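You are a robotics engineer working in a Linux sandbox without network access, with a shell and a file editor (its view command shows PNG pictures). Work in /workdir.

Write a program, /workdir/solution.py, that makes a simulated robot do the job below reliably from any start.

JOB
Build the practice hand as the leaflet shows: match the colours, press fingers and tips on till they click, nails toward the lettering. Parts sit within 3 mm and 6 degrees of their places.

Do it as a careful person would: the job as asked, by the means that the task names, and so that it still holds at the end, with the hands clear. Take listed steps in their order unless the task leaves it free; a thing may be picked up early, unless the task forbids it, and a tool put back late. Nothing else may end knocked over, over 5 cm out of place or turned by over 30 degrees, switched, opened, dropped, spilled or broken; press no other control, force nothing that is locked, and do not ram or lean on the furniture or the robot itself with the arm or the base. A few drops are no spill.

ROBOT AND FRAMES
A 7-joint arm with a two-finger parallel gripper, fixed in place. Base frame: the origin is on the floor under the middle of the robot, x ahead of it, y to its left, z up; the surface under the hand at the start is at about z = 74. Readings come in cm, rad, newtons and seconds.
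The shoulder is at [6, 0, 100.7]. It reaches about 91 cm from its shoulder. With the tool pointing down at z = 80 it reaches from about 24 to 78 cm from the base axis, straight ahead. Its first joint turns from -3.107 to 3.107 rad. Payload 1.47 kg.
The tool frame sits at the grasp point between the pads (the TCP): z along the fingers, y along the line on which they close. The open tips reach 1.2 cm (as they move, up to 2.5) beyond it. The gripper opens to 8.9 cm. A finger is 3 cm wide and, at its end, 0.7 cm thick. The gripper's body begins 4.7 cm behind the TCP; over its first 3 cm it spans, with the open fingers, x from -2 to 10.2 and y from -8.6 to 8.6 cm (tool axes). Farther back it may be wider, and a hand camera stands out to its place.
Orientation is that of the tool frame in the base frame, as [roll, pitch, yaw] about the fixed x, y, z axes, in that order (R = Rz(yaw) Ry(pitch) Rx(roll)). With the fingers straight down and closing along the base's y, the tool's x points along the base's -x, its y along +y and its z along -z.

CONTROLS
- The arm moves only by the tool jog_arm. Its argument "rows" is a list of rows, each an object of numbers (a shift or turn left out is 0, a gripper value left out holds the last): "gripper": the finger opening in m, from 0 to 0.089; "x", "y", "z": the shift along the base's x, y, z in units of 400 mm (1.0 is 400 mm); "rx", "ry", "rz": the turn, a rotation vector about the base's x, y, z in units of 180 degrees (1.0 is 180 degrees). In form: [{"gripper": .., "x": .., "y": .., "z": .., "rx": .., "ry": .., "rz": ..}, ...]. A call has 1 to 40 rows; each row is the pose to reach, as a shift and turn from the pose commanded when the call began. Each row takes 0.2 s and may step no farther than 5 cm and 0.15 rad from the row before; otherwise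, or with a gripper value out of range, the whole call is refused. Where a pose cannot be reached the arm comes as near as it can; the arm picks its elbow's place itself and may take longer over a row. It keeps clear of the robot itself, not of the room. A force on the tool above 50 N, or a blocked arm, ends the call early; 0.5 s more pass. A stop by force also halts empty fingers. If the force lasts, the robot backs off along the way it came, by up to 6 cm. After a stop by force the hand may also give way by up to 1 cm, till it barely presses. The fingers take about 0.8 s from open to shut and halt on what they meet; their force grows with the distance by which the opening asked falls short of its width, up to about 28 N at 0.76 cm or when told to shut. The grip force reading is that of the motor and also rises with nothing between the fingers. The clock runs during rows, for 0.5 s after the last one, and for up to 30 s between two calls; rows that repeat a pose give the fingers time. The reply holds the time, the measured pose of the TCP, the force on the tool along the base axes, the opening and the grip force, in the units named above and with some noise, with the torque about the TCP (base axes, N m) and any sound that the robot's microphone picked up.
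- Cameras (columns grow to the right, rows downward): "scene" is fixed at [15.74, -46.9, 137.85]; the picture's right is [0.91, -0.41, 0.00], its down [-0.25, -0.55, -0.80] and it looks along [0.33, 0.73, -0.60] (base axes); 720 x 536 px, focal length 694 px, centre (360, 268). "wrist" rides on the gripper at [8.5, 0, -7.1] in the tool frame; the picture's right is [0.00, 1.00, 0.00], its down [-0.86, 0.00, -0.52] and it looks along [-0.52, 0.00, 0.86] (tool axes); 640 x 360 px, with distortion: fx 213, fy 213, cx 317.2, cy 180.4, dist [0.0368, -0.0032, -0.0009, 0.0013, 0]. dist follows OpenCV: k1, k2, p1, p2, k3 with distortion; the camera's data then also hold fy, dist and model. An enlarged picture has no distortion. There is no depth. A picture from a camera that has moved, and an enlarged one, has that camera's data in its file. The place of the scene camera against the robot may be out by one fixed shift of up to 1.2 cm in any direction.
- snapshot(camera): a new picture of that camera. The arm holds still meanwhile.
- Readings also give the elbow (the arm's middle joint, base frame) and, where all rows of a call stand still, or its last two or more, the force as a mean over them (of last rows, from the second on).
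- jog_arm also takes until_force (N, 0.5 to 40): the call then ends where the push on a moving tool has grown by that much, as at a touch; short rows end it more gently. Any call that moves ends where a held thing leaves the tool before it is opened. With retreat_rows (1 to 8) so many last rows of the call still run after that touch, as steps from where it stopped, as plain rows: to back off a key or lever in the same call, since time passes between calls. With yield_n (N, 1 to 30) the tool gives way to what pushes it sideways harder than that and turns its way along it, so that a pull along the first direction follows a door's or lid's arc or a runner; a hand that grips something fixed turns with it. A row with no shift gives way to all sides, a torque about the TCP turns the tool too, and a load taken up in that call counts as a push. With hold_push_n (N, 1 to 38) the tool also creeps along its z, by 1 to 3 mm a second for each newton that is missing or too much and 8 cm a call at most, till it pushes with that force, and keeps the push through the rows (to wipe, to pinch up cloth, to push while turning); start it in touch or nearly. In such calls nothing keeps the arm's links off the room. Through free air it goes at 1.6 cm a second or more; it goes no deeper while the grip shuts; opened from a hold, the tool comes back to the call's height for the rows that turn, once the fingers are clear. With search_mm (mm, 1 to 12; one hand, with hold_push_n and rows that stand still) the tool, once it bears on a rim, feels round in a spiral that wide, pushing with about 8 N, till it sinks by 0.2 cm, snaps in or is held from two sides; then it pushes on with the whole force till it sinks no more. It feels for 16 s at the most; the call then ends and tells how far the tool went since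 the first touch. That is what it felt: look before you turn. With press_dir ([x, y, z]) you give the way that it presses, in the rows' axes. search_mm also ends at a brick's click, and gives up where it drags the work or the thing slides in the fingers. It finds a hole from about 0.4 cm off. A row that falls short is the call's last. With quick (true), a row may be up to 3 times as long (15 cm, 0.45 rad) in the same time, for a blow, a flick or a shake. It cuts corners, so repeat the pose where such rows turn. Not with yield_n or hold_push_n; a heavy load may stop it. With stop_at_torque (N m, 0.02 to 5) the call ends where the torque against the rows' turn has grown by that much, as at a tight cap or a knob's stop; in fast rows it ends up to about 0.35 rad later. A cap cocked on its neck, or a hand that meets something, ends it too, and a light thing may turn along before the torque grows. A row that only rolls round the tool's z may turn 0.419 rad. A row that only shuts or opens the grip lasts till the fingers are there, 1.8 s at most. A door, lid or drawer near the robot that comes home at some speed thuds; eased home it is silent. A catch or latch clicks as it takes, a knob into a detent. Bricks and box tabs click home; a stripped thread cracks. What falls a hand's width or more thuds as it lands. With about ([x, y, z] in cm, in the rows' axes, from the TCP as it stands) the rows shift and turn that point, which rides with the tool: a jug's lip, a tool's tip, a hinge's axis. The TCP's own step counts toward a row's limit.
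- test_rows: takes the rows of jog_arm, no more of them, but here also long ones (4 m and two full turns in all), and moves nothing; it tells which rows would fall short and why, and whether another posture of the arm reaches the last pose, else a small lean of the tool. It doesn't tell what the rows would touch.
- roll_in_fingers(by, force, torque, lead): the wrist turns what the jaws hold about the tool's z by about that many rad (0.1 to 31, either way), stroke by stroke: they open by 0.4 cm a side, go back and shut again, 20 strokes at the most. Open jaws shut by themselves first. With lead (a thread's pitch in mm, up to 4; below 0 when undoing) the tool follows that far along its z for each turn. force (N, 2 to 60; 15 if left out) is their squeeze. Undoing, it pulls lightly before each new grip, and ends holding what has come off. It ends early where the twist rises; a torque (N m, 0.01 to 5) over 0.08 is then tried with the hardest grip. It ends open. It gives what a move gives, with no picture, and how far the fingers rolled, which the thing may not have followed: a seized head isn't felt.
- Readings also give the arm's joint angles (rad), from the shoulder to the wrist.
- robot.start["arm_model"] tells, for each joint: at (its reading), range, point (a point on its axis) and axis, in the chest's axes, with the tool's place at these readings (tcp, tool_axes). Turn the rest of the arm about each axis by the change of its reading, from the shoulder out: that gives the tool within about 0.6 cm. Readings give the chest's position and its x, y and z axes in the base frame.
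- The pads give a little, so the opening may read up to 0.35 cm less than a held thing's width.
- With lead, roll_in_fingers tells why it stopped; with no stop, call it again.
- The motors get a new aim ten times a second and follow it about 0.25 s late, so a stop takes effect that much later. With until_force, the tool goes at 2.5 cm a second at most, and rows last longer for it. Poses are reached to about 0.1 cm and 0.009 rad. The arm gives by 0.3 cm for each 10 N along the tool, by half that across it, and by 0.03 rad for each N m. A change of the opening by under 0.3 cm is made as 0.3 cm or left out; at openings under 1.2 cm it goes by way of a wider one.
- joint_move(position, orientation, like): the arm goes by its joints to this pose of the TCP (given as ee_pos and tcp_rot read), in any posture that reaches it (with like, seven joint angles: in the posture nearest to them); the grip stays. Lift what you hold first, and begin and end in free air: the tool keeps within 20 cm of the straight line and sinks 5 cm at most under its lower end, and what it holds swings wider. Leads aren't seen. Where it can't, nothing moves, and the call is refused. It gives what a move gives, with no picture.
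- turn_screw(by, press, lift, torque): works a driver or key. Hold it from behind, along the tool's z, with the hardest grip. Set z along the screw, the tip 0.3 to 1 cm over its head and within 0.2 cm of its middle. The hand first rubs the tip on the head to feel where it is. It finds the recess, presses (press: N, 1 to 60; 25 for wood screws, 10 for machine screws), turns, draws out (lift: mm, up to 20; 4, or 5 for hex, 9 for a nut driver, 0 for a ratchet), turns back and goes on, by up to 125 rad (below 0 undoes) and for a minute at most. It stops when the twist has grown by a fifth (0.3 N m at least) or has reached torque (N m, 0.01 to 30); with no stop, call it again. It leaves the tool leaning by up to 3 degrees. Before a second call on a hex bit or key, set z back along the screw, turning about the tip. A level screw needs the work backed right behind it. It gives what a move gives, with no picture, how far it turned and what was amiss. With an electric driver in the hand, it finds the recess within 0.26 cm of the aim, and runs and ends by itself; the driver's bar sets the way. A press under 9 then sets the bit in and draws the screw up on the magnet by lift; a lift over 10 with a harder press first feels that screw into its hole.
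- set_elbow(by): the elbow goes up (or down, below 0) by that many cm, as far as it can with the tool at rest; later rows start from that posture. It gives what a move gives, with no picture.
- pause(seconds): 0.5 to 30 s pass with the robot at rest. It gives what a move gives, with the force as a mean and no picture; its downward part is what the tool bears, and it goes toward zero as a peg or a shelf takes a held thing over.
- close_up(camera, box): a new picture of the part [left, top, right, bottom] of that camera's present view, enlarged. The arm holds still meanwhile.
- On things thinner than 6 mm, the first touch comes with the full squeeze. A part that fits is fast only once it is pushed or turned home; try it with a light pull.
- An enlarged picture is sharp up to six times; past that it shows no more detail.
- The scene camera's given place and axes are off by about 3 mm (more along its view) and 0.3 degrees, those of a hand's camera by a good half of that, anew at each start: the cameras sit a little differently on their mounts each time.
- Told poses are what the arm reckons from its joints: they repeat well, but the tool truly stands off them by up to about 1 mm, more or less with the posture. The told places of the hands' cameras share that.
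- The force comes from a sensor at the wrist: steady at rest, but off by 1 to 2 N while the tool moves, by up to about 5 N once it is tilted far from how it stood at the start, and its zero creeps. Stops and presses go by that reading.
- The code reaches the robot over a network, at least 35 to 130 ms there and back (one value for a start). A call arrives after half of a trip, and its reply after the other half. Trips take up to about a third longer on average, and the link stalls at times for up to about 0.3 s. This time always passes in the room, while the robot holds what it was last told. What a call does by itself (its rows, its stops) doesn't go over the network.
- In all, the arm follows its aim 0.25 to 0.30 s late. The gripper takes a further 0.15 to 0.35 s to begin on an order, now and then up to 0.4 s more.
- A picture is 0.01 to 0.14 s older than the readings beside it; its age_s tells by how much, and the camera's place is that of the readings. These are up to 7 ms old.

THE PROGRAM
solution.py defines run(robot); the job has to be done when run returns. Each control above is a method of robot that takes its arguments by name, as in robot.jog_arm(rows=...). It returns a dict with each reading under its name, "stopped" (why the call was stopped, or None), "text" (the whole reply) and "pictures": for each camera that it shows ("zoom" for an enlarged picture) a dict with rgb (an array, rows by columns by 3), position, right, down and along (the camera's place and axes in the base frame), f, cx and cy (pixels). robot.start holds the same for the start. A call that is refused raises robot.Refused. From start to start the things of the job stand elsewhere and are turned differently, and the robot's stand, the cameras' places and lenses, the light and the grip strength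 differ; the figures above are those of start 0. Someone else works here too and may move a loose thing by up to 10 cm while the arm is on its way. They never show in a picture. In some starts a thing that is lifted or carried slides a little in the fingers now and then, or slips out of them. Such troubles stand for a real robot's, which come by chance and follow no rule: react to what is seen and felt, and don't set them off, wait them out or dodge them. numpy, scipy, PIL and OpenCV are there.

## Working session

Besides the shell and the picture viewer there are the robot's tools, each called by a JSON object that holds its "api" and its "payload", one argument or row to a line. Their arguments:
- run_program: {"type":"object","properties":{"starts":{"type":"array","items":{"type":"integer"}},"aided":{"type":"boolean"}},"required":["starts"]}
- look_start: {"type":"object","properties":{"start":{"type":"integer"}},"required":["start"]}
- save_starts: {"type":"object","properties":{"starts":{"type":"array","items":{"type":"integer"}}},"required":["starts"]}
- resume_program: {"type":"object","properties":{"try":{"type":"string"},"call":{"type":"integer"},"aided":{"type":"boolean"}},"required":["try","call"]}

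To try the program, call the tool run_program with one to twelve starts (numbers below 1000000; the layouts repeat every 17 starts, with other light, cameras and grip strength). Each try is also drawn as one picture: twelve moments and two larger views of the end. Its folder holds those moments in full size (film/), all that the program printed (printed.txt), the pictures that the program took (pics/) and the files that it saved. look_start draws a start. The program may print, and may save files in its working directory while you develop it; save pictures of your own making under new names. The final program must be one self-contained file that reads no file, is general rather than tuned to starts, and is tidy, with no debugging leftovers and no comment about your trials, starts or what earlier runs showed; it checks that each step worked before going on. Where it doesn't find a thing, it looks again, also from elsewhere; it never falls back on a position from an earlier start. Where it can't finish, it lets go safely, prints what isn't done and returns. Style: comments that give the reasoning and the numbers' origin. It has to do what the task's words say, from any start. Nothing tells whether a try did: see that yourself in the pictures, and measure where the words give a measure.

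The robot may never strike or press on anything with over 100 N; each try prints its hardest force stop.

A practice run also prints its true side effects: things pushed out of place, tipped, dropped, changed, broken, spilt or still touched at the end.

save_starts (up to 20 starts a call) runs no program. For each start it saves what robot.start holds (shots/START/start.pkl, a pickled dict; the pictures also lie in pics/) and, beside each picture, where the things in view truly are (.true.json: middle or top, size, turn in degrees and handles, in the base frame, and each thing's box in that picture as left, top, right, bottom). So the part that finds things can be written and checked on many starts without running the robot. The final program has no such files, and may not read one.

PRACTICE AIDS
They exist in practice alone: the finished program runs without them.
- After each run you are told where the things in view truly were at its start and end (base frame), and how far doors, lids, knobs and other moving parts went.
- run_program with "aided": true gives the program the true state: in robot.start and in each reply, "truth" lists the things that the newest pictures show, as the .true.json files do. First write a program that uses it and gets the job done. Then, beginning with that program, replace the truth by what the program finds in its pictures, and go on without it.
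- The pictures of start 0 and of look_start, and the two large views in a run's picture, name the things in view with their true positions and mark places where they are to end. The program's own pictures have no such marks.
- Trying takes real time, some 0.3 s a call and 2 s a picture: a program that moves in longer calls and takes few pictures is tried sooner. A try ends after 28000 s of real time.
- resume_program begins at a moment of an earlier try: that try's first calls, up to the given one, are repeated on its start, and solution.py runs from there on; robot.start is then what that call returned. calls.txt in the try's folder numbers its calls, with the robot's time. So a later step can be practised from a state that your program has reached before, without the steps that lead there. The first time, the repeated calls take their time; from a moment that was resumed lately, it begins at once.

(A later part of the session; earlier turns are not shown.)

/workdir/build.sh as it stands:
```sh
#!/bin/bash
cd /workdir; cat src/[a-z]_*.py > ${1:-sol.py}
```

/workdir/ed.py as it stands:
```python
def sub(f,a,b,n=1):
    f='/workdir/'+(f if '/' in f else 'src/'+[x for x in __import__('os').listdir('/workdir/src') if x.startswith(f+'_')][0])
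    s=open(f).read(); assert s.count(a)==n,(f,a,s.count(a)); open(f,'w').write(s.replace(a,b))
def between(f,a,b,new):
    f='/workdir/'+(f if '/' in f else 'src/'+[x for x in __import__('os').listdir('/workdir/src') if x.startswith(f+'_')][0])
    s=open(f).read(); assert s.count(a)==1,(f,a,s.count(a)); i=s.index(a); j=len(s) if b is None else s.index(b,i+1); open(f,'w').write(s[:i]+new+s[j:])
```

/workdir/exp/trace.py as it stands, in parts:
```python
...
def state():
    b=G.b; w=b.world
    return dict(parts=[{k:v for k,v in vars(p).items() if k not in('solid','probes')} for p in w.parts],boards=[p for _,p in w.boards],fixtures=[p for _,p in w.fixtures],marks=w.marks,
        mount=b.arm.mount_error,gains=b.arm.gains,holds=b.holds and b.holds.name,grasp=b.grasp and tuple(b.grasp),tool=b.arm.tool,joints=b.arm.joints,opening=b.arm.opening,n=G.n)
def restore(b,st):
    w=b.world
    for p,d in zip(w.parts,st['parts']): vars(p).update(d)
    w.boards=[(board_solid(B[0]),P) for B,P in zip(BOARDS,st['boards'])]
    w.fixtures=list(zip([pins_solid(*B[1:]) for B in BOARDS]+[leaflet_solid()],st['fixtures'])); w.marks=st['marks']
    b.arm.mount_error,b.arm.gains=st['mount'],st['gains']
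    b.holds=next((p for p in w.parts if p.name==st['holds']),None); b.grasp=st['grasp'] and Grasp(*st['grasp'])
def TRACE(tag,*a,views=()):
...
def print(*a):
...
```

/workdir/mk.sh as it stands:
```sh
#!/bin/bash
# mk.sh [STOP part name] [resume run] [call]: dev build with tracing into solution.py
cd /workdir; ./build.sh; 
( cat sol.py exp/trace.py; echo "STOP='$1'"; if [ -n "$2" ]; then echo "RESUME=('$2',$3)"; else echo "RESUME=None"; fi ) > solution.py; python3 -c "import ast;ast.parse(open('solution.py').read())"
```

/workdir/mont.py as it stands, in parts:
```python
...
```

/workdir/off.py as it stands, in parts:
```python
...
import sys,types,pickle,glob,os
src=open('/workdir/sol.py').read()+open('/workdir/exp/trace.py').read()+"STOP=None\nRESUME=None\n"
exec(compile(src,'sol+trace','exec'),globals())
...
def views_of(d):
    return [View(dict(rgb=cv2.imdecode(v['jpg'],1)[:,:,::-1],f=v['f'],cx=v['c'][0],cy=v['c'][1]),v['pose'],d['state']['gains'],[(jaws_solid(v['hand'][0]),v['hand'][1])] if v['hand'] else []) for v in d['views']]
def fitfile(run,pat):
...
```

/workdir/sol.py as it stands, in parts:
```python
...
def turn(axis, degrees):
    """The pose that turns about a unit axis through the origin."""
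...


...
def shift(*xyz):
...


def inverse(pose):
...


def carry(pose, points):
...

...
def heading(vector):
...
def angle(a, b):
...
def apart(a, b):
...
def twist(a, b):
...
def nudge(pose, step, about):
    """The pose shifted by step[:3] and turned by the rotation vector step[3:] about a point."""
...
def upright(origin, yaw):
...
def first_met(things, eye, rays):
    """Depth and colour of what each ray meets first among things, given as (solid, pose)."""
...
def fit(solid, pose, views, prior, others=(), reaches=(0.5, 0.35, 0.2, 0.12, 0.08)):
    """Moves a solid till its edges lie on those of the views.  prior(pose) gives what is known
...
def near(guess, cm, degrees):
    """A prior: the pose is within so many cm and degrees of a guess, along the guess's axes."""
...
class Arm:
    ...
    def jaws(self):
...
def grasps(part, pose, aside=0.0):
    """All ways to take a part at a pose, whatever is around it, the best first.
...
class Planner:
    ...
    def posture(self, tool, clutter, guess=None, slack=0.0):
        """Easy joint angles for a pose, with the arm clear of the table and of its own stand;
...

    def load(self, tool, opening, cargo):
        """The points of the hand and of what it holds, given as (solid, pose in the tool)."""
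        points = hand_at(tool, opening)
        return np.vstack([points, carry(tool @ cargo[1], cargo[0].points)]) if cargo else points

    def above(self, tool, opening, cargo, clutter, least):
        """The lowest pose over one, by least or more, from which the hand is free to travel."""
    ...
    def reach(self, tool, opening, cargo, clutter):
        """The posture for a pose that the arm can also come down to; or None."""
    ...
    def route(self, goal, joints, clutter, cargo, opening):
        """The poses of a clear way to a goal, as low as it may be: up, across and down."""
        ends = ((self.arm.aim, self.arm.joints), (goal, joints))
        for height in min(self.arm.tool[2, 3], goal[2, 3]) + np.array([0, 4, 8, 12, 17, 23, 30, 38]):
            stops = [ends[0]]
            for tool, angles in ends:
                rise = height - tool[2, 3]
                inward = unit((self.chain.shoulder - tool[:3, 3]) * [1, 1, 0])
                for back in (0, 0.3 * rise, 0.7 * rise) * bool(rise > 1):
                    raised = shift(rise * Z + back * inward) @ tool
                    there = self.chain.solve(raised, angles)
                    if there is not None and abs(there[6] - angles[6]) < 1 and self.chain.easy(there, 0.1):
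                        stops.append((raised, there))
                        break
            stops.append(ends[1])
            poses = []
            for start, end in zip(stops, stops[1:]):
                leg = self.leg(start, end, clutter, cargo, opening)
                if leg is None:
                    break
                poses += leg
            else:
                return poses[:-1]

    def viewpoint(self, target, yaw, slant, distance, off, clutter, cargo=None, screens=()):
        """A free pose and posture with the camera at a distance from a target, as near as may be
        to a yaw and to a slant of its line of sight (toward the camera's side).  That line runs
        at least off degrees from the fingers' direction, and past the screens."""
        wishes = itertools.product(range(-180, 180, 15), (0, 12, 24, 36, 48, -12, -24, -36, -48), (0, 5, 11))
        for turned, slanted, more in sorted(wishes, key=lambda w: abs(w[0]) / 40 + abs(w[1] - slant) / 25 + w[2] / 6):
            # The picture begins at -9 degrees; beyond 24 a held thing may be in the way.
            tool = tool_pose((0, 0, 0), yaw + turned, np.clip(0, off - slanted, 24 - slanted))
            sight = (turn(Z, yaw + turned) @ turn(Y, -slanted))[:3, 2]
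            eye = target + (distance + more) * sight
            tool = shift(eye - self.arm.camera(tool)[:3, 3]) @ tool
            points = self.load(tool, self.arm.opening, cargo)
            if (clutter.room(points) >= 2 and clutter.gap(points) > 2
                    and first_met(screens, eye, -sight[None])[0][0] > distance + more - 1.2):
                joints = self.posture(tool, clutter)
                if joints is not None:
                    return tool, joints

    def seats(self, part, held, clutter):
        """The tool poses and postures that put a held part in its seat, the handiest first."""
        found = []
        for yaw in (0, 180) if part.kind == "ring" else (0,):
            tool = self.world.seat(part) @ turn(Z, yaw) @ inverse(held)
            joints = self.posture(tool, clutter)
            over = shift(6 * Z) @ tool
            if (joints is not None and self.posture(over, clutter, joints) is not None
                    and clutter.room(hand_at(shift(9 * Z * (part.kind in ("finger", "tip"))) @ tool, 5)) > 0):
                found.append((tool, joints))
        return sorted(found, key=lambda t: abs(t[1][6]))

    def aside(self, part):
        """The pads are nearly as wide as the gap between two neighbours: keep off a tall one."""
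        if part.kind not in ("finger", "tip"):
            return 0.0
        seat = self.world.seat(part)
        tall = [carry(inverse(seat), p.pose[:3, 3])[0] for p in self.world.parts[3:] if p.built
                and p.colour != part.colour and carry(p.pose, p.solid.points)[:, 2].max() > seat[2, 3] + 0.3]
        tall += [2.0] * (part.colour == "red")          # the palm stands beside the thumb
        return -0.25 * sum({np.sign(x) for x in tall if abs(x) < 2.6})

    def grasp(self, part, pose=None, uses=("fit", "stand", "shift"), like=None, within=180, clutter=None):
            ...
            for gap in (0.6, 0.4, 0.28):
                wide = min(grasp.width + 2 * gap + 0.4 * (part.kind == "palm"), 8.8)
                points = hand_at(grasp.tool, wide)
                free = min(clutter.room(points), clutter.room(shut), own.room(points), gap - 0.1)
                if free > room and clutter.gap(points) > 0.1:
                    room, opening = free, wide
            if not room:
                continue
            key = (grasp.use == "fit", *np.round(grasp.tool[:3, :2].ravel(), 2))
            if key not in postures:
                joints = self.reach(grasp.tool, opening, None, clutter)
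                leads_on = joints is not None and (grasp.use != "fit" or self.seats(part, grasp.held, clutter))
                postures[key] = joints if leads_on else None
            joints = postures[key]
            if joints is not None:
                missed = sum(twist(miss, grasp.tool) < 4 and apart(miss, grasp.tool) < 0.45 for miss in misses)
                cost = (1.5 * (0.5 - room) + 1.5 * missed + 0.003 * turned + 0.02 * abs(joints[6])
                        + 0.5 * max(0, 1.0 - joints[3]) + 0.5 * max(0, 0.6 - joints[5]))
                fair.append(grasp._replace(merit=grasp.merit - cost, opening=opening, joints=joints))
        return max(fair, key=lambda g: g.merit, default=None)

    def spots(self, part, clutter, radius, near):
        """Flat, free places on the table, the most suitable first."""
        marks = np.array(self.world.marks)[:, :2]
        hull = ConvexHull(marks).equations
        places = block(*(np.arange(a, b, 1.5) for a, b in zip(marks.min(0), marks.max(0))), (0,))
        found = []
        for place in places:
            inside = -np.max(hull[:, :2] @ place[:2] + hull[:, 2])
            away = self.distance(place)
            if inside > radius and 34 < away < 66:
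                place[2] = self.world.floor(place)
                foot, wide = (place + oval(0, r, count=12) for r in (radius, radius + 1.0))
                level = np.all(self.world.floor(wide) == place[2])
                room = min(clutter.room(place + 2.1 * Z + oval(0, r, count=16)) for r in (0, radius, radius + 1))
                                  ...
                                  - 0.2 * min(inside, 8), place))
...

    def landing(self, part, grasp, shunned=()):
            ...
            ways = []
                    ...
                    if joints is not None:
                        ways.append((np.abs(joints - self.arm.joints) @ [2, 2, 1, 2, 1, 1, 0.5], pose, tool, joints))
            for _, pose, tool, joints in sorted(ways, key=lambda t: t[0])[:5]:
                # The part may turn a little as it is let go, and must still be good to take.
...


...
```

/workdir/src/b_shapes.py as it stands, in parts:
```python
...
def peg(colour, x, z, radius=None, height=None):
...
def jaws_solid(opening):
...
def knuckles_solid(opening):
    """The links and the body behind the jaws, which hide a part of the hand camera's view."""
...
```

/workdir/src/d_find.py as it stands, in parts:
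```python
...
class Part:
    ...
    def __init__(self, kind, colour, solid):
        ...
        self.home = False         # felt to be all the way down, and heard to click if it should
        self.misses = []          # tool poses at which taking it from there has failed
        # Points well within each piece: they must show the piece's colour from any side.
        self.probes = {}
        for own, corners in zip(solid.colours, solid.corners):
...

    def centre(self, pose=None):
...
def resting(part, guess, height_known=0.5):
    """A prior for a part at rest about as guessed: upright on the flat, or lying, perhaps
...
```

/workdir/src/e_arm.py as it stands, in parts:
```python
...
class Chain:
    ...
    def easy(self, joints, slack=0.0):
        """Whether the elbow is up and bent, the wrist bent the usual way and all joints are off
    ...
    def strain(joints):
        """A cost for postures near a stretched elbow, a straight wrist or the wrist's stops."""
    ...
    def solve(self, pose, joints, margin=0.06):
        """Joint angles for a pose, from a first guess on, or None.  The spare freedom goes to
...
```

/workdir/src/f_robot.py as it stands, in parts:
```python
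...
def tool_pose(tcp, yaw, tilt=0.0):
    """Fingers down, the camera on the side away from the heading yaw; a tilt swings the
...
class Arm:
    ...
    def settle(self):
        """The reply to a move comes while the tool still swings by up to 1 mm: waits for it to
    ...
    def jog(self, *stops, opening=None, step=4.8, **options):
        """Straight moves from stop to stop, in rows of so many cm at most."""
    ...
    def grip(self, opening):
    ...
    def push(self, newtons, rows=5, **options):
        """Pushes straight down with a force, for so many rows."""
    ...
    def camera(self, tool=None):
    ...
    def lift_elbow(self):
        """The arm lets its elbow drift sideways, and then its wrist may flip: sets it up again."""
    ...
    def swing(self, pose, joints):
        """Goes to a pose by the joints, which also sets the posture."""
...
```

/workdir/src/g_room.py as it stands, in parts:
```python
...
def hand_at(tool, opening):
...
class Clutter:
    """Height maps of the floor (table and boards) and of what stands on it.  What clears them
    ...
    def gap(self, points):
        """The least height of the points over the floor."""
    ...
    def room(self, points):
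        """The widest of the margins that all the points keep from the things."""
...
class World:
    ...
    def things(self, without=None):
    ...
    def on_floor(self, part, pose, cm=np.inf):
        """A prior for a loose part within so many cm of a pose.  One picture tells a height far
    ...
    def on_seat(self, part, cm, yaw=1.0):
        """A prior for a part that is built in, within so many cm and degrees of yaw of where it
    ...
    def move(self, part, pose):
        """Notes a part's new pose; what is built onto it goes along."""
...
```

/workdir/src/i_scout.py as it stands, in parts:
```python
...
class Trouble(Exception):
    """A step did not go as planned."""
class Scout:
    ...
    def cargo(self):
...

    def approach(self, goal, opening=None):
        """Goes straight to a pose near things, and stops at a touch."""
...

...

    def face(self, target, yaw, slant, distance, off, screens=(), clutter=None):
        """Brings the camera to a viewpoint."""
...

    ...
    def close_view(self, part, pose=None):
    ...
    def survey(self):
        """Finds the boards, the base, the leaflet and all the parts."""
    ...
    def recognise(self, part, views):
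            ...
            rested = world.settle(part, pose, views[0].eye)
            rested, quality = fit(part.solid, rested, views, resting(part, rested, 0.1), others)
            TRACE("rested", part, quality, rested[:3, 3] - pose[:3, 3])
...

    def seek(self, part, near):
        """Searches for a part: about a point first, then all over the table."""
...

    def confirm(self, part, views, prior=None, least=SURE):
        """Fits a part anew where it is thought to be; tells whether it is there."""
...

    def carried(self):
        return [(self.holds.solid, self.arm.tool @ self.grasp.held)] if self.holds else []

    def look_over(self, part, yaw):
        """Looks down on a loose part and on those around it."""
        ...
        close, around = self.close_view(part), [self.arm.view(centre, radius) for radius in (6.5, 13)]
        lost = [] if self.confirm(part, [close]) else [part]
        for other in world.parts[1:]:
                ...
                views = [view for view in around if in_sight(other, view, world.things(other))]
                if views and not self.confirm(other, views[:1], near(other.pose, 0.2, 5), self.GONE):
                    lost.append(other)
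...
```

```bash
cd /workdir && python3 - <<'E'
from ed import *
# --- planner
sub('h','''        ends = ((self.arm.aim, self.arm.joints), (goal, joints))
''','''        ends = ((self.arm.aim, self.present()), (goal, joints))
''')
sub('h','''abs(there[6] - angles[6]) < 1 and self.chain.easy(there, 0.1):''','''abs(there[6] - angles[6]) < 1 and self.chain.easy(there, 0.2):''')
sub('h','''    def load(self, tool''','''    def present(self):
        """The arm's posture as it would be with the elbow up."""
        joints = self.chain.solve(self.arm.aim, self.arm.joints)
        return self.arm.joints if joints is None else joints

    def load(self, tool''')
between('h','        wishes = itertools.product(range(-180','    def aside(self','''        wishes = itertools.product(range(-180, 180, 15), (0, 12, 24, 36, 48, -12, -24, -36, -48), (0, 5, 11))
        best = (np.inf, None)
        for cost, turned, slanted, more in sorted(
                (abs(turned) / 40 + abs(slanted - slant) / 25 + more / 6, turned, slanted, more)
                for turned, slanted, more in wishes):
            if cost >= best[0] - 0.2:
                break
            # The picture begins at -9 degrees; beyond 24 a held thing may be in the way.
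            tool = tool_pose((0, 0, 0), yaw + turned, np.clip(0, off - slanted, 24 - slanted))
            sight = (turn(Z, yaw + turned) @ turn(Y, -slanted))[:3, 2]
            eye = target + (distance + more) * sight
            tool = shift(eye - self.arm.camera(tool)[:3, 3]) @ tool
            points = self.load(tool, self.arm.opening, cargo)
            if (clutter.room(points) >= 2 and clutter.gap(points) > 2
                    and first_met(screens, eye, -sight[None])[0][0] > distance + more - 1.2):
                joints = self.posture(tool, clutter)
                if joints is not None and cost + 2 * self.chain.strain(joints) < best[0]:
                    best = cost + 2 * self.chain.strain(joints), (tool, joints)
        return best[1]

    def seats(self, part, held, clutter, slack=0.0):
        """The tool poses and postures that put a held part in its seat, the handiest first."""
        found = []
        for yaw in (0, 180) if part.kind == "ring" else (0,):
            tool = self.world.seat(part) @ turn(Z, yaw) @ inverse(held)
            joints = self.posture(tool, clutter, slack=slack)
            over = shift(6 * Z) @ tool
            if (joints is not None and self.posture(over, clutter, joints, slack) is not None
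                    and clutter.room(hand_at(shift(9 * Z * (part.kind in ("finger", "tip"))) @ tool, 5)) > 0):
                found.append((tool, joints))
        return sorted(found, key=lambda t: self.chain.strain(t[1]))

''')
between('h','            key = (grasp.use == "fit"','        return max(fair','''            key = (grasp.use == "fit", *np.round([grasp.tool[:3, :2], grasp.held[:3, :2]], 2).ravel())
            if key not in postures:
                joints = self.reach(grasp.tool, opening, None, clutter)
                onward = [joints] if joints is None or grasp.use != "fit" else [
                    there for _, there in self.seats(part, grasp.held, clutter)]
                postures[key] = (joints, onward[0]) if onward else (None, None)
            joints, onward = postures[key]
            if joints is not None:
                missed = sum(twist(miss, grasp.tool) < 4 and apart(miss, grasp.tool) < 0.45 for miss in misses)
                cost = (1.5 * (0.5 - room) + 1.5 * missed + 0.003 * turned
                        + self.chain.strain(joints) + self.chain.strain(onward))
                fair.append(grasp._replace(merit=grasp.merit - cost, opening=opening, joints=joints))
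''')
sub('h','''                        ways.append((np.abs(joints - self.arm.joints) @ [2, 2, 1, 2, 1, 1, 0.5], pose, tool, joints))
''','''                        way = np.abs(joints - self.present()) @ [2, 2, 1, 2, 1, 1, 0.5]
                        ways.append((way + 5 * self.chain.strain(joints), pose, tool, joints))
''')
# --- scout
between('i','    def approach(self','    def face(self','''    def move(self, *stops, **options):
        """Jogs, and makes sure of having arrived."""
        arm = self.arm
        arm.jog(*stops, **options)
        if arm.reply["stopped"] or apart(arm.tool, stops[-1]) > 0.5 or twist(arm.tool, stops[-1]) > 3:
            raise Trouble(arm.reply["stopped"] or "the arm falls short")

    def approach(self, goal):
        """Goes straight to a pose near things; a touch is trouble."""
        self.move(goal, step=0.5, until_force=self.TOUCH + 1)

    def rise(self, clutter, least=0):
        """Goes straight up till the hand is free to travel."""
        goal = self.plan.above(self.arm.aim, self.arm.opening, self.cargo(), clutter, least)
        if apart(goal, self.arm.aim) > 0.1:
            self.arm.jog(goal, step=2.0)

    def unwind(self):
        """Brings a twisted arm back to an easy posture, high enough for the hand to swing."""
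        arm, high = self.arm, self.world.level + 42
        arm.jog(shift((high - arm.tool[2, 3]) * Z) @ arm.aim)
        bearing = self.plan.bearing(arm.tool[:3, 3])
        goal = tool_pose(carry(upright([*arm.chain.shoulder[:2], high], bearing), 42 * X), bearing + 180)
        arm.swing(goal, self.plan.posture(goal, Clutter([], [], self.world.level)))

    def travel(self, goal, joints, clutter):
        arm = self.arm
        self.rise(clutter)
        if not arm.chain.easy(self.plan.present(), 0.2):
            self.unwind()
        poses = None if joints is None else self.plan.route(goal, joints, clutter, self.cargo(), arm.opening)
        if poses is None:
            raise Trouble("no clear way")
        for stretch in np.array_split(poses, len(poses) // 14 + 1):
            arm.lift_elbow()
            self.move(*stretch)
        TRACE("travelled", len(poses), joints, arm.joints - joints)

    def hover(self, tool, joints, least):
        """Travels to a place straight over a pose, higher by least or more."""
        clutter = self.world.clutter()
        goal = self.plan.above(tool, self.arm.opening, self.cargo(), clutter, least)
        self.travel(goal, self.plan.posture(goal, clutter, joints, 0.15), clutter)

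''')
sub('i','''            rested, quality = fit(part.solid, rested, views, resting(part, rested, 0.1), others)''','''            rested, quality = fit(part.solid, rested, views, world.on_floor(part, rested), others)''')
between('i','    def confirm(self','    def carried','''    def confirm(self, part, views, prior, least=SURE):
        """Fits a part anew where it is thought to be; tells whether it is there."""
        pose, quality = fit(part.solid, part.pose, views, prior, self.world.things(part) + self.carried())
        TRACE("confirm", part, pose, quality, views=views)
        if quality >= self.SURE:
            self.world.move(part, pose)
        return quality >= least

''')
sub('i','''self.confirm(part, [close]) else''','''self.confirm(part, [close], world.on_floor(part, part.pose)) else''')
sub('i','''self.confirm(other, views[:1], near(other.pose, 0.2, 5), self.GONE)''','''self.confirm(other, views[:1], world.on_floor(other, other.pose, 0.2), self.GONE)''')
sub('exp/trace.py','mount=b.arm.mount_error','mount=b.arm.mount')
sub('exp/trace.py','b.arm.mount_error,b.arm.gains','b.arm.mount,b.arm.gains')
sub('./off.py',"[(jaws_solid(v['hand'][0]),v['hand'][1])]","[(jaws_solid(v['hand'][0]),v['hand'][1]),(knuckles_solid(v['hand'][0]),v['hand'][1])]")
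E
cat > /workdir/src/j_build.py <<'E'


# ---------------------------------------------------------------- building

def in_jaws(part, tool, held, play=0.0):
    """A prior for a held part.  The pads keep it square to them, but a round part may have
    rolled.  The camera can't tell a shift along the fingers from one across the pads; the
    first is known from the floor, unless the part has slid by about play cm."""
    back, pinch = inverse(tool), carry(inverse(held), 1.5 * Z)

    def prior(pose):
        moved = carry(back @ pose, pinch) - 1.5 * Z
        turned = np.degrees(cv2.Rodrigues((back @ pose @ inverse(held))[:3, :3])[0][:, 0])
        rolled = turned @ held[:3, 2] * (part.kind in ("finger", "tip"))
        turned = (turned - rolled * held[:3, 2]) / [1, 1 + 20 * play, 1]
        return np.hstack([moved / [0.15, 0.12, 0.03 + play], turned, rolled / 8])
    return prior


class Builder(Scout):
    """Takes the parts and puts them together."""
    # A peg's chamfer catches 1.1 mm.  These aims (cm, along the tool's x and y) cover twice
    # that; x comes first, as the camera tells it least well.
    AIMS = ((0, 0), (0.13, 0), (-0.13, 0), (0, 0.13), (0, -0.13), (0.26, 0), (-0.26, 0))

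    def grips(self):
        """Whether the opening fits the held part; the pads give by up to 0.35 cm."""
        return -0.6 < self.arm.opening - self.grasp.width < 0.35

    def check_grip(self, play):
        """Measures how the part sits in the jaws.  If it is more than play cm from where it
        should be, it has slid: it is then to be set down and taken anew, not fitted."""
        arm, part, grasp = self.arm, self.holds, self.grasp
        arm.settle()
        if not self.grips():
            raise Trouble(f"the {part.name} is not in the jaws")
        guess = arm.tool @ grasp.held
        view = self.close_view(part, guess)
        view.shaded = 0.5           # between the jaws the colours are dim
        pose, quality = fit(part.solid, guess, [view], in_jaws(part, arm.tool, grasp.held),
                            reaches=(0.25, 0.2, 0.12, 0.1, 0.08))
        TRACE("held", part, pose, quality, guess, views=[view])
        if quality < 0.7 or np.linalg.norm(part.centre(pose) - part.centre(guess)) > play:
            slid, better = fit(part.solid, guess, [view], in_jaws(part, arm.tool, grasp.held, 0.4),
                               reaches=(0.9, 0.7, 0.5, 0.35, 0.2, 0.12, 0.08))
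            TRACE("held", part, slid, better, guess, views=[view])
            if better > quality + 0.1:
                pose, quality = slid, better
            part.doubts += 1
            if grasp.use == "fit" and part.doubts <= 3:
                grasp = grasp._replace(use="shift")
        self.grasp = grasp._replace(held=inverse(arm.tool) @ pose) if quality > self.SURE else grasp

    def let_go(self):
        """Opens the jaws a little, notes where the part is and draws the hand up from it."""
        part, grasp = self.holds, self.grasp
        part.pose, part.misses = self.arm.tool @ grasp.held, []
        self.holds = self.grasp = None
        self.arm.grip(max(self.arm.opening, grasp.width) + 1.0)
        self.rise(self.world.clutter(), 2)

    def close_on(self, part, grasp):
        """Comes down on a part from straight over it, and grips it."""
        arm = self.arm
        self.move(self.plan.above(grasp.tool, grasp.opening, None, self.world.clutter(), 2),
                  opening=grasp.opening)
        arm.jog(grasp.tool, step=0.5, until_force=self.TOUCH)
        if arm.reply["stopped"]:
            if arm.tool[2, 3] - grasp.tool[2, 3] > 0.25:
                raise Trouble(f"the hand touched something over the {part.name}")
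            arm.jog(shift(0.08 * Z) @ arm.tool)         # off the floor
        arm.grip(0.0)
        held = inverse(arm.tool) @ grasp.tool @ grasp.held
        held[1, 3] = grasp.held[1, 3]           # the jaws centre it
        self.holds, self.grasp = part, grasp._replace(held=held)
        if not self.grips():
            self.holds = self.grasp = None
            arm.grip(grasp.opening)
            raise Trouble(f"the jaws missed the {part.name}")

    def take(self, part, uses=("fit", "stand", "shift")):
        """Picks a part up; tells whether there was room to."""
        plan, world = self.plan, self.world
        grasp = plan.grasp(part, uses=uses)
        self.look_over(part, heading(-grasp.tool[:3, 0]) if grasp else plan.bearing(part.centre()) + 180)
        grasp = plan.grasp(part, uses=uses, like=grasp and grasp.tool)
        if grasp is None:
            return False
        TRACE("grasp", part, grasp)
        try:
            self.arm.grip(grasp.opening)
            self.hover(grasp.tool, grasp.joints, 2)
            # From here the camera sees the part from the side, which shows its nail best.
            if not self.confirm(part, [self.close_view(part)], world.on_floor(part, part.pose, 0.06)):
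                raise Trouble(f"the {part.name} has moved")
            better = plan.grasp(part, uses=(grasp.use,), like=grasp.tool, within=25)
            if better is None:
                raise Trouble(f"too little room to take the {part.name} that way")
            grasp = better
            TRACE("grasp", part, grasp)
            self.close_on(part, grasp)
        except Trouble:
            part.misses.append(grasp.tool)
            raise
        part.pose = None
        self.rise(world.clutter(), 2)
        self.check_grip(0.3)
        return True

    def make_room(self, part):
        """Picks up a loose part that is in the way of another."""
        loose = [other for other in self.world.parts if other is not part and not other.built
                 and other.pose is not None and np.linalg.norm(other.centre() - part.centre()) < 14]
        for other in sorted(loose, key=lambda other: np.linalg.norm(other.centre() - part.centre())):
            if self.plan.grasp(other, uses=("stand", "shift")) and self.take(other, ("stand", "shift")):
                return
        raise Trouble(f"no way to take the {part.name}")

    def set_down(self):
        """Puts the held part on a free place, upright if that is what it was taken for."""
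        arm, part = self.arm, self.holds
        landing = self.plan.landing(part, self.grasp._replace(tool=arm.tool))
        if landing is None:
            raise Trouble(f"no place for the {part.name}")
        tool, joints = landing
        wanted = tool @ self.grasp.held
        self.hover(tool, joints, 2)
        self.check_grip(0.3)
        tool = wanted @ inverse(self.grasp.held)
        self.approach(shift(1.5 * Z) @ tool)
        arm.jog(shift(-1.5 * Z) @ tool, step=0.3, until_force=self.TOUCH - 1)
        TRACE("set down", arm.tool[:3, 3] - tool[:3, 3])
        self.let_go()

    def aim(self, part):
        """Brings the held part over its post or peg.  Returns the tool's pose that seats it, or
        None if the part has to be taken anew."""
        arm, world = self.arm, self.world
        host, depth = world.host(part), world.depth(part)

        def seat():
            seats = self.plan.seats(part, self.grasp.held, world.clutter(), 0.12)
            if not seats:
                self.grasp = self.grasp._replace(use="shift")
                raise Trouble(f"the seat of the {part.name} is out of reach")
            return seats[0]

        def top():
            return carry(world.seat(part), depth * Z)

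        # First from straight above, where an error of height does no harm.
        self.face(top(), heading(-seat()[0][:3, 0]), 0, 15, 4, world.things())
        if not self.confirm(world.base, [arm.view(world.base.centre(), 10)], world.on_seat(world.base, 0.15)):
            self.seek(world.base, world.base.centre())
            raise Trouble("the base has moved")
        self.confirm(host, [arm.view(top(), 3.5 if host.kind == "finger" else 6.5)], world.on_seat(host, 0.2))
        # Then with the part and its place in one picture, so that the camera's errors cancel.
        self.hover(*seat(), depth + 1.4)
        self.check_grip(0.15)
        view = arm.view(top(), 3.5 if host.kind == "finger" else 5)
        if not self.confirm(host, [view], world.on_seat(host, 0.06), self.GONE):
            raise Trouble(f"the {host.name} has moved")
        return seat()[0] if self.grasp.use == "fit" else None

    def slide_on(self, part, tool):
        """Lowers the held part onto its post or peg, till it meets resistance."""
        arm, depth = self.arm, self.world.depth(part)
        for x, y in self.AIMS:
            goal = tool @ shift(x, y, 0)
            over = shift((depth + 0.3) * Z) @ goal
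            self.approach(over)
            arm.settle()
            TRACE("over", arm.tool[:3, 3] - over[:3, 3], views=[arm.view(carry(self.world.seat(part), depth * Z), 2.5)])
            arm.jog(over, shift(-0.3 * Z) @ goal, step=0.3, until_force=self.TOUCH + 1)
            TRACE("slid", arm.tool[:3, 3] - tool[:3, 3])
            if not self.grips():
                break
            if arm.tool[2, 3] - tool[2, 3] < depth - 0.35:        # else it bears on the rim
                return
            arm.jog(shift(0.4 * Z) @ arm.tool)
        self.grasp = self.grasp._replace(use="shift")
        raise Trouble(f"the {part.name} does not go on")

    def press(self, part):
        """Pushes the held part home, harder step by step, and eases off again.  Ring and palm
        only slide; fingers and tips click at 35 N at the most."""
        arm, clicks = self.arm, part.kind in ("finger", "tip")

        def left():
            return (arm.tool @ self.grasp.held)[2, 3] - self.world.seat(part)[2, 3]

        def home():
            return arm.clicks > 0 if clicks else left() < 0.2

        pushed = False
        for newtons in (12, 19, 26, 32, 38, 38) if clicks else (8, 16):
            if not home() and left() > -0.8:
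                arm.push(newtons)
                pushed = True
                TRACE("pushed", newtons, (arm.tool @ self.grasp.held - self.world.seat(part))[:3, 3], arm.clicks)
        if pushed:
            arm.push(3, 8)
        TRACE("eased", (arm.tool @ self.grasp.held - self.world.seat(part))[:3, 3], arm.clicks)
        part.home = home() or not clicks and left() < 0.3
        if left() < -0.7 and not (clicks and part.home):
            self.grasp = self.grasp._replace(use="shift")
            raise Trouble(f"the {part.name} has missed its place")

    def mount(self):
        """Puts the held part on its seat."""
        part = self.holds
        tool = self.aim(part)
        if tool is not None:
            self.arm.clicks = 0
            self.slide_on(part, tool)
            self.press(part)
            self.let_go()
            part.pose, part.built = self.world.seat(part), True

    def inspect(self, part):
        """Looks from the side at a part that was built in.  Returns by how many degrees it is
        turned from its seat; one that is not there counts as loose again."""
        world = self.world
        for turned in (None, 60, -60):
            if turned:
                self.face(part.centre(), heading(-self.arm.tool[:3, 0]) + turned, 36, 14, 10, world.things(part))
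            if self.confirm(part, [self.close_view(part)], world.on_seat(part, 0.12, 15 if part.kind == "tip" else 1)):
                TRACE("seated", part)
                off = inverse(world.seat(part)) @ part.pose
                if np.linalg.norm(off[:2, 3]) < 0.4 and angle(off[:3, 2], Z) < 6:
                    return heading(off[:3, 0]) * (part.kind == "tip")
        part.built = part.home = False
        raise Trouble(f"the {part.name} is not on its seat")

    def reseat(self, part):
        """Grips a part on its seat again, turns it right and presses it home."""
        arm, world = self.arm, self.world
        grasp = self.plan.regrip(part)
        if grasp is None:
            raise Trouble(f"no way to grip the {part.name} again")
        self.rise(world.clutter(), 2)
        arm.grip(grasp.opening)
        self.hover(grasp.tool, grasp.joints, 2)
        self.close_on(part, grasp)
        arm.clicks = int(part.home)
        if part.kind == "tip":
            wrong = heading((inverse(world.seat(part)) @ part.pose)[:3, 0])
            arm.jog(nudge(arm.aim, np.append(np.zeros(3), -np.radians(wrong) * Z), part.pose[:3, 3]),
                    step=0.3, stop_at_torque=0.4)
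        self.press(part)
        self.let_go()
        part.pose = world.seat(part)

    def step(self, part):
        """Does what a part needs next; tells whether it is then built in and found right."""
        for other in self.world.parts:
            if other.pose is None and other is not self.holds:
                self.seek(other, self.arm.tool[:3, 3])
        if not part.built:
            if not self.holds and not self.take(part):
                self.make_room(part)
            if self.grasp.use == "fit":
                self.mount()
            else:
                self.set_down()
        if part.built:
            # The task allows 6 degrees, and the picture is good to 2.
            if abs(self.inspect(part)) < 4 and part.home:
                return True
            self.reseat(part)
        return False

    def build(self, part):
        for attempt in range(20):
            TRACE("build", part, attempt)
            try:
                if self.step(part):
                    return
            except (Trouble, self.arm.robot.Refused) as trouble:
                print(f"{part.name}: {trouble}")
                if self.holds and not self.grips():
                    self.holds = self.grasp = None
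        raise Trouble(f"the {part.name} could not be built in")


def run(robot):
    builder = Builder(robot)
    builder.survey()
    for part in builder.world.parts[1:]:
        builder.build(part)
E
cd /workdir && python3 - <<'E'
from ed import *
sub('d','''        self.misses = []          # tool poses at which taking it from there has failed
''','''        self.misses = []          # tool poses at which taking it from there has failed
        self.doubts = 0           # how often it has seemed to slide in the jaws
''')
sub('h','''    def spots(self''','''    def regrip(self, part):
        """A grasp of a part that is on its seat, like the one that put it there; or None."""
        clutter, found = self.world.clutter(part), []
        for grasp in grasps(part, part.pose, self.aside(part)):
            if grasp.use == "fit" and twist(grasp.tool @ grasp.held, part.pose) < 1:
                joints = self.reach(grasp.tool, grasp.width + 1, None, clutter)
                if joints is not None:
                    found.append(grasp._replace(opening=grasp.width + 1, joints=joints))
        return min(found, key=lambda grasp: twist(grasp.tool, self.arm.tool), default=None)

    def spots(self''')
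E
./mk.sh "" && echo ok
```

```text
ok
```

```bash
cd /workdir && python3 - <<'E'
from ed import *
between('j','        arm.clicks = int(part.home)','    def step(','''        arm.clicks = int(part.home)
        try:
            if part.kind == "tip":
                wrong = heading((inverse(world.seat(part)) @ part.pose)[:3, 0])
                arm.jog(nudge(arm.aim, np.append(np.zeros(3), -np.radians(wrong) * Z), part.pose[:3, 3]),
                        stop_at_torque=0.4)
            self.press(part)
        finally:
            self.let_go()
            part.pose = world.seat(part)

''')
E
./mk.sh ""
```

```text
(no output)
```

{"api": "run_program", "payload": {
  "starts": [0,9],
  "aided": true
}}

```text
start 0: the program ran to its end; ended at 1258 s after 1123 calls; force stops 0; side effects: ph index tip is still touched; picture: runs/019_start0/film.png
truly, at the start (base frame, cm): hand base middle [44.6, 25.9, 76.7], turned -130.0 degrees; wrist ring middle [55.6, 42.6, 75.5], turned 13.0 degrees; plastic palm middle [54.2, 54.1, 79.8], turned -83.0 degrees; plastic thumb middle [52.5, 1.3, 75.8], turned -45.0 degrees; red nailed fingertip middle [48.2, -0.4, 75.7], turned 47.0 degrees; orange pegged finger middle [39.0, 1.1, 75.7], turned 152.0 degrees; orange nailed fingertip middle [49.1, -5.4, 75.6], turned -12.0 degrees; green pegged finger middle [54.8, 7.4, 75.7], turned -150.0 degrees; green nailed fingertip middle [50.5, -11.1, 74.9], turned 48.0 degrees; blue pegged finger middle [55.8, -3.0, 77.7], turned -90.0 degrees; blue nailed fingertip middle [42.8, 11.9, 75.6], turned 88.0 degrees; purple pegged finger middle [50.8, 6.0, 76.7], turned -90.0 degrees; purple nailed fingertip middle [55.1, -13.2, 74.7], turned 38.0 degrees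; parts board middle [48.0, 47.5, 75.2], turned -90.0 degrees
truly, at the end (base frame, cm): hand base middle [44.6, 25.9, 76.7], turned -130.0 degrees; wrist ring middle [44.6, 25.9, 76.5], turned -131.0 degrees; plastic palm middle [45.5, 27.0, 82.2], turned -129.0 degrees; plastic thumb middle [48.5, 30.7, 84.5], turned 146.0 degrees; red nailed fingertip middle [48.5, 30.7, 86.8], turned -128.0 degrees; orange pegged finger middle [46.7, 28.5, 88.9], turned 122.0 degrees; orange nailed fingertip middle [46.5, 28.2, 93.7], turned -129.0 degrees; green pegged finger middle [45.3, 26.8, 89.5], turned -9.0 degrees; green nailed fingertip middle [50.5, -11.1, 74.9], turned 48.0 degrees; blue pegged finger middle [43.9, 25.0, 89.1], turned -35.0 degrees; blue nailed fingertip middle [42.8, 11.9, 75.7], turned 90.0 degrees; purple pegged finger middle [42.5, 23.3, 88.2], turned -52.0 degrees; purple nailed fingertip middle [55.1, -13.2, 74.7], turned 38.0 degrees; parts board middle [48.0, 47.5, 75.2], turned -90.0 degrees; practice hand leaflet middle [74.7, 16.5, 87.3], turned -83.0 degrees; parts board middle [48.0, 3.0, 74.8], turned -90.0 degrees
red finger: too little room to take the red finger that way
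red finger: too little room to take the red finger that way
orange tip: the orange tip has moved
orange tip: the orange tip does not go on
orange tip: the orange tip does not go on
orange tip: the orange tip does not go on
orange tip: the orange tip does not go on
orange tip: the orange tip does not go on
orange tip: the orange tip does not go on
orange tip: the orange tip does not go on
orange tip: the orange tip does not go on
orange tip: the orange tip does not go on
Traceback (most recent call last):
  File "solution.py", line 2107, in run
    try: _run(spy)
         ~~~~^^^^^
  File "solution.py", line 1999, in run
    builder.build(part)
    ~~~~~~~~~~~~~^^^^^^
  File "solution.py", line 2094, in _build
    if not part.built: _bb(s,part)
                       ~~~^^^^^^^^
  File "solution.py", line 1992, in build
    raise Trouble(f"the {part.name} could not be built in")
<run_path>.Trouble: the orange tip could not be built in

start 9: the program ran to its end; ended at 947 s after 775 calls; force stops 0; side effects: none; picture: runs/019_start9/film.png
truly, at the start (base frame, cm): hand base middle [10.4, 55.2, 76.7], turned -26.0 degrees; wrist ring middle [-6.2, 73.3, 75.5], turned 51.0 degrees; plastic palm middle [11.3, 73.3, 79.8], turned 125.0 degrees; plastic thumb middle [48.2, 36.8, 75.0], turned 143.0 degrees; red nailed fingertip middle [25.1, 37.7, 75.7], turned -51.0 degrees; orange pegged finger middle [45.9, 39.6, 74.9], turned -22.0 degrees; orange nailed fingertip middle [39.2, 32.5, 74.8], turned 174.0 degrees; green pegged finger middle [27.8, 47.7, 75.7], turned 86.0 degrees; green nailed fingertip middle [38.7, 38.7, 75.6], turned 74.0 degrees; blue pegged finger middle [37.0, 27.4, 74.9], turned 44.0 degrees; blue nailed fingertip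 middle [14.6, 35.4, 74.8], turned 73.0 degrees; purple pegged finger middle [42.3, 32.4, 74.8], turned -110.0 degrees; purple nailed fingertip middle [33.4, 43.6, 75.5], turned 104.0 degrees; parts board middle [0.4, 74.6, 75.2], turned -45.0 degrees; parts board middle [31.8, 43.1, 74.8], turned -45.0 degrees
truly, at the end (base frame, cm): hand base middle [10.4, 55.2, 76.7], turned -26.0 degrees; wrist ring middle [10.4, 55.2, 76.5], turned 153.0 degrees; plastic palm middle [9.1, 55.8, 82.2], turned -24.0 degrees; plastic thumb middle [4.7, 57.8, 84.5], turned -71.0 degrees; red nailed fingertip middle [4.7, 57.7, 86.9], turned -24.0 degrees; orange pegged finger middle [7.4, 56.6, 88.9], turned -71.0 degrees; orange nailed fingertip middle [7.3, 56.6, 92.3], turned -24.0 degrees; green pegged finger middle [9.4, 55.7, 89.5], turned -164.0 degrees; green nailed fingertip middle [9.3, 55.7, 93.5], turned -20.0 degrees; blue pegged finger middle [11.4, 54.8, 89.1], turned -132.0 degrees; blue nailed fingertip middle [11.3, 54.7, 92.7], turned -25.0 degrees; purple pegged finger middle [13.4, 53.9, 88.2], turned -15.0 degrees; purple nailed fingertip middle [13.4, 53.8, 90.8], turned -26.0 degrees; parts board middle [31.8, 43.1, 74.8], turned -45.0 degrees; parts board middle [0.4, 74.6, 75.2], turned -45.0 degrees; practice hand leaflet middle [40.1, 74.3, 87.3], turned -42.0 degrees
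```

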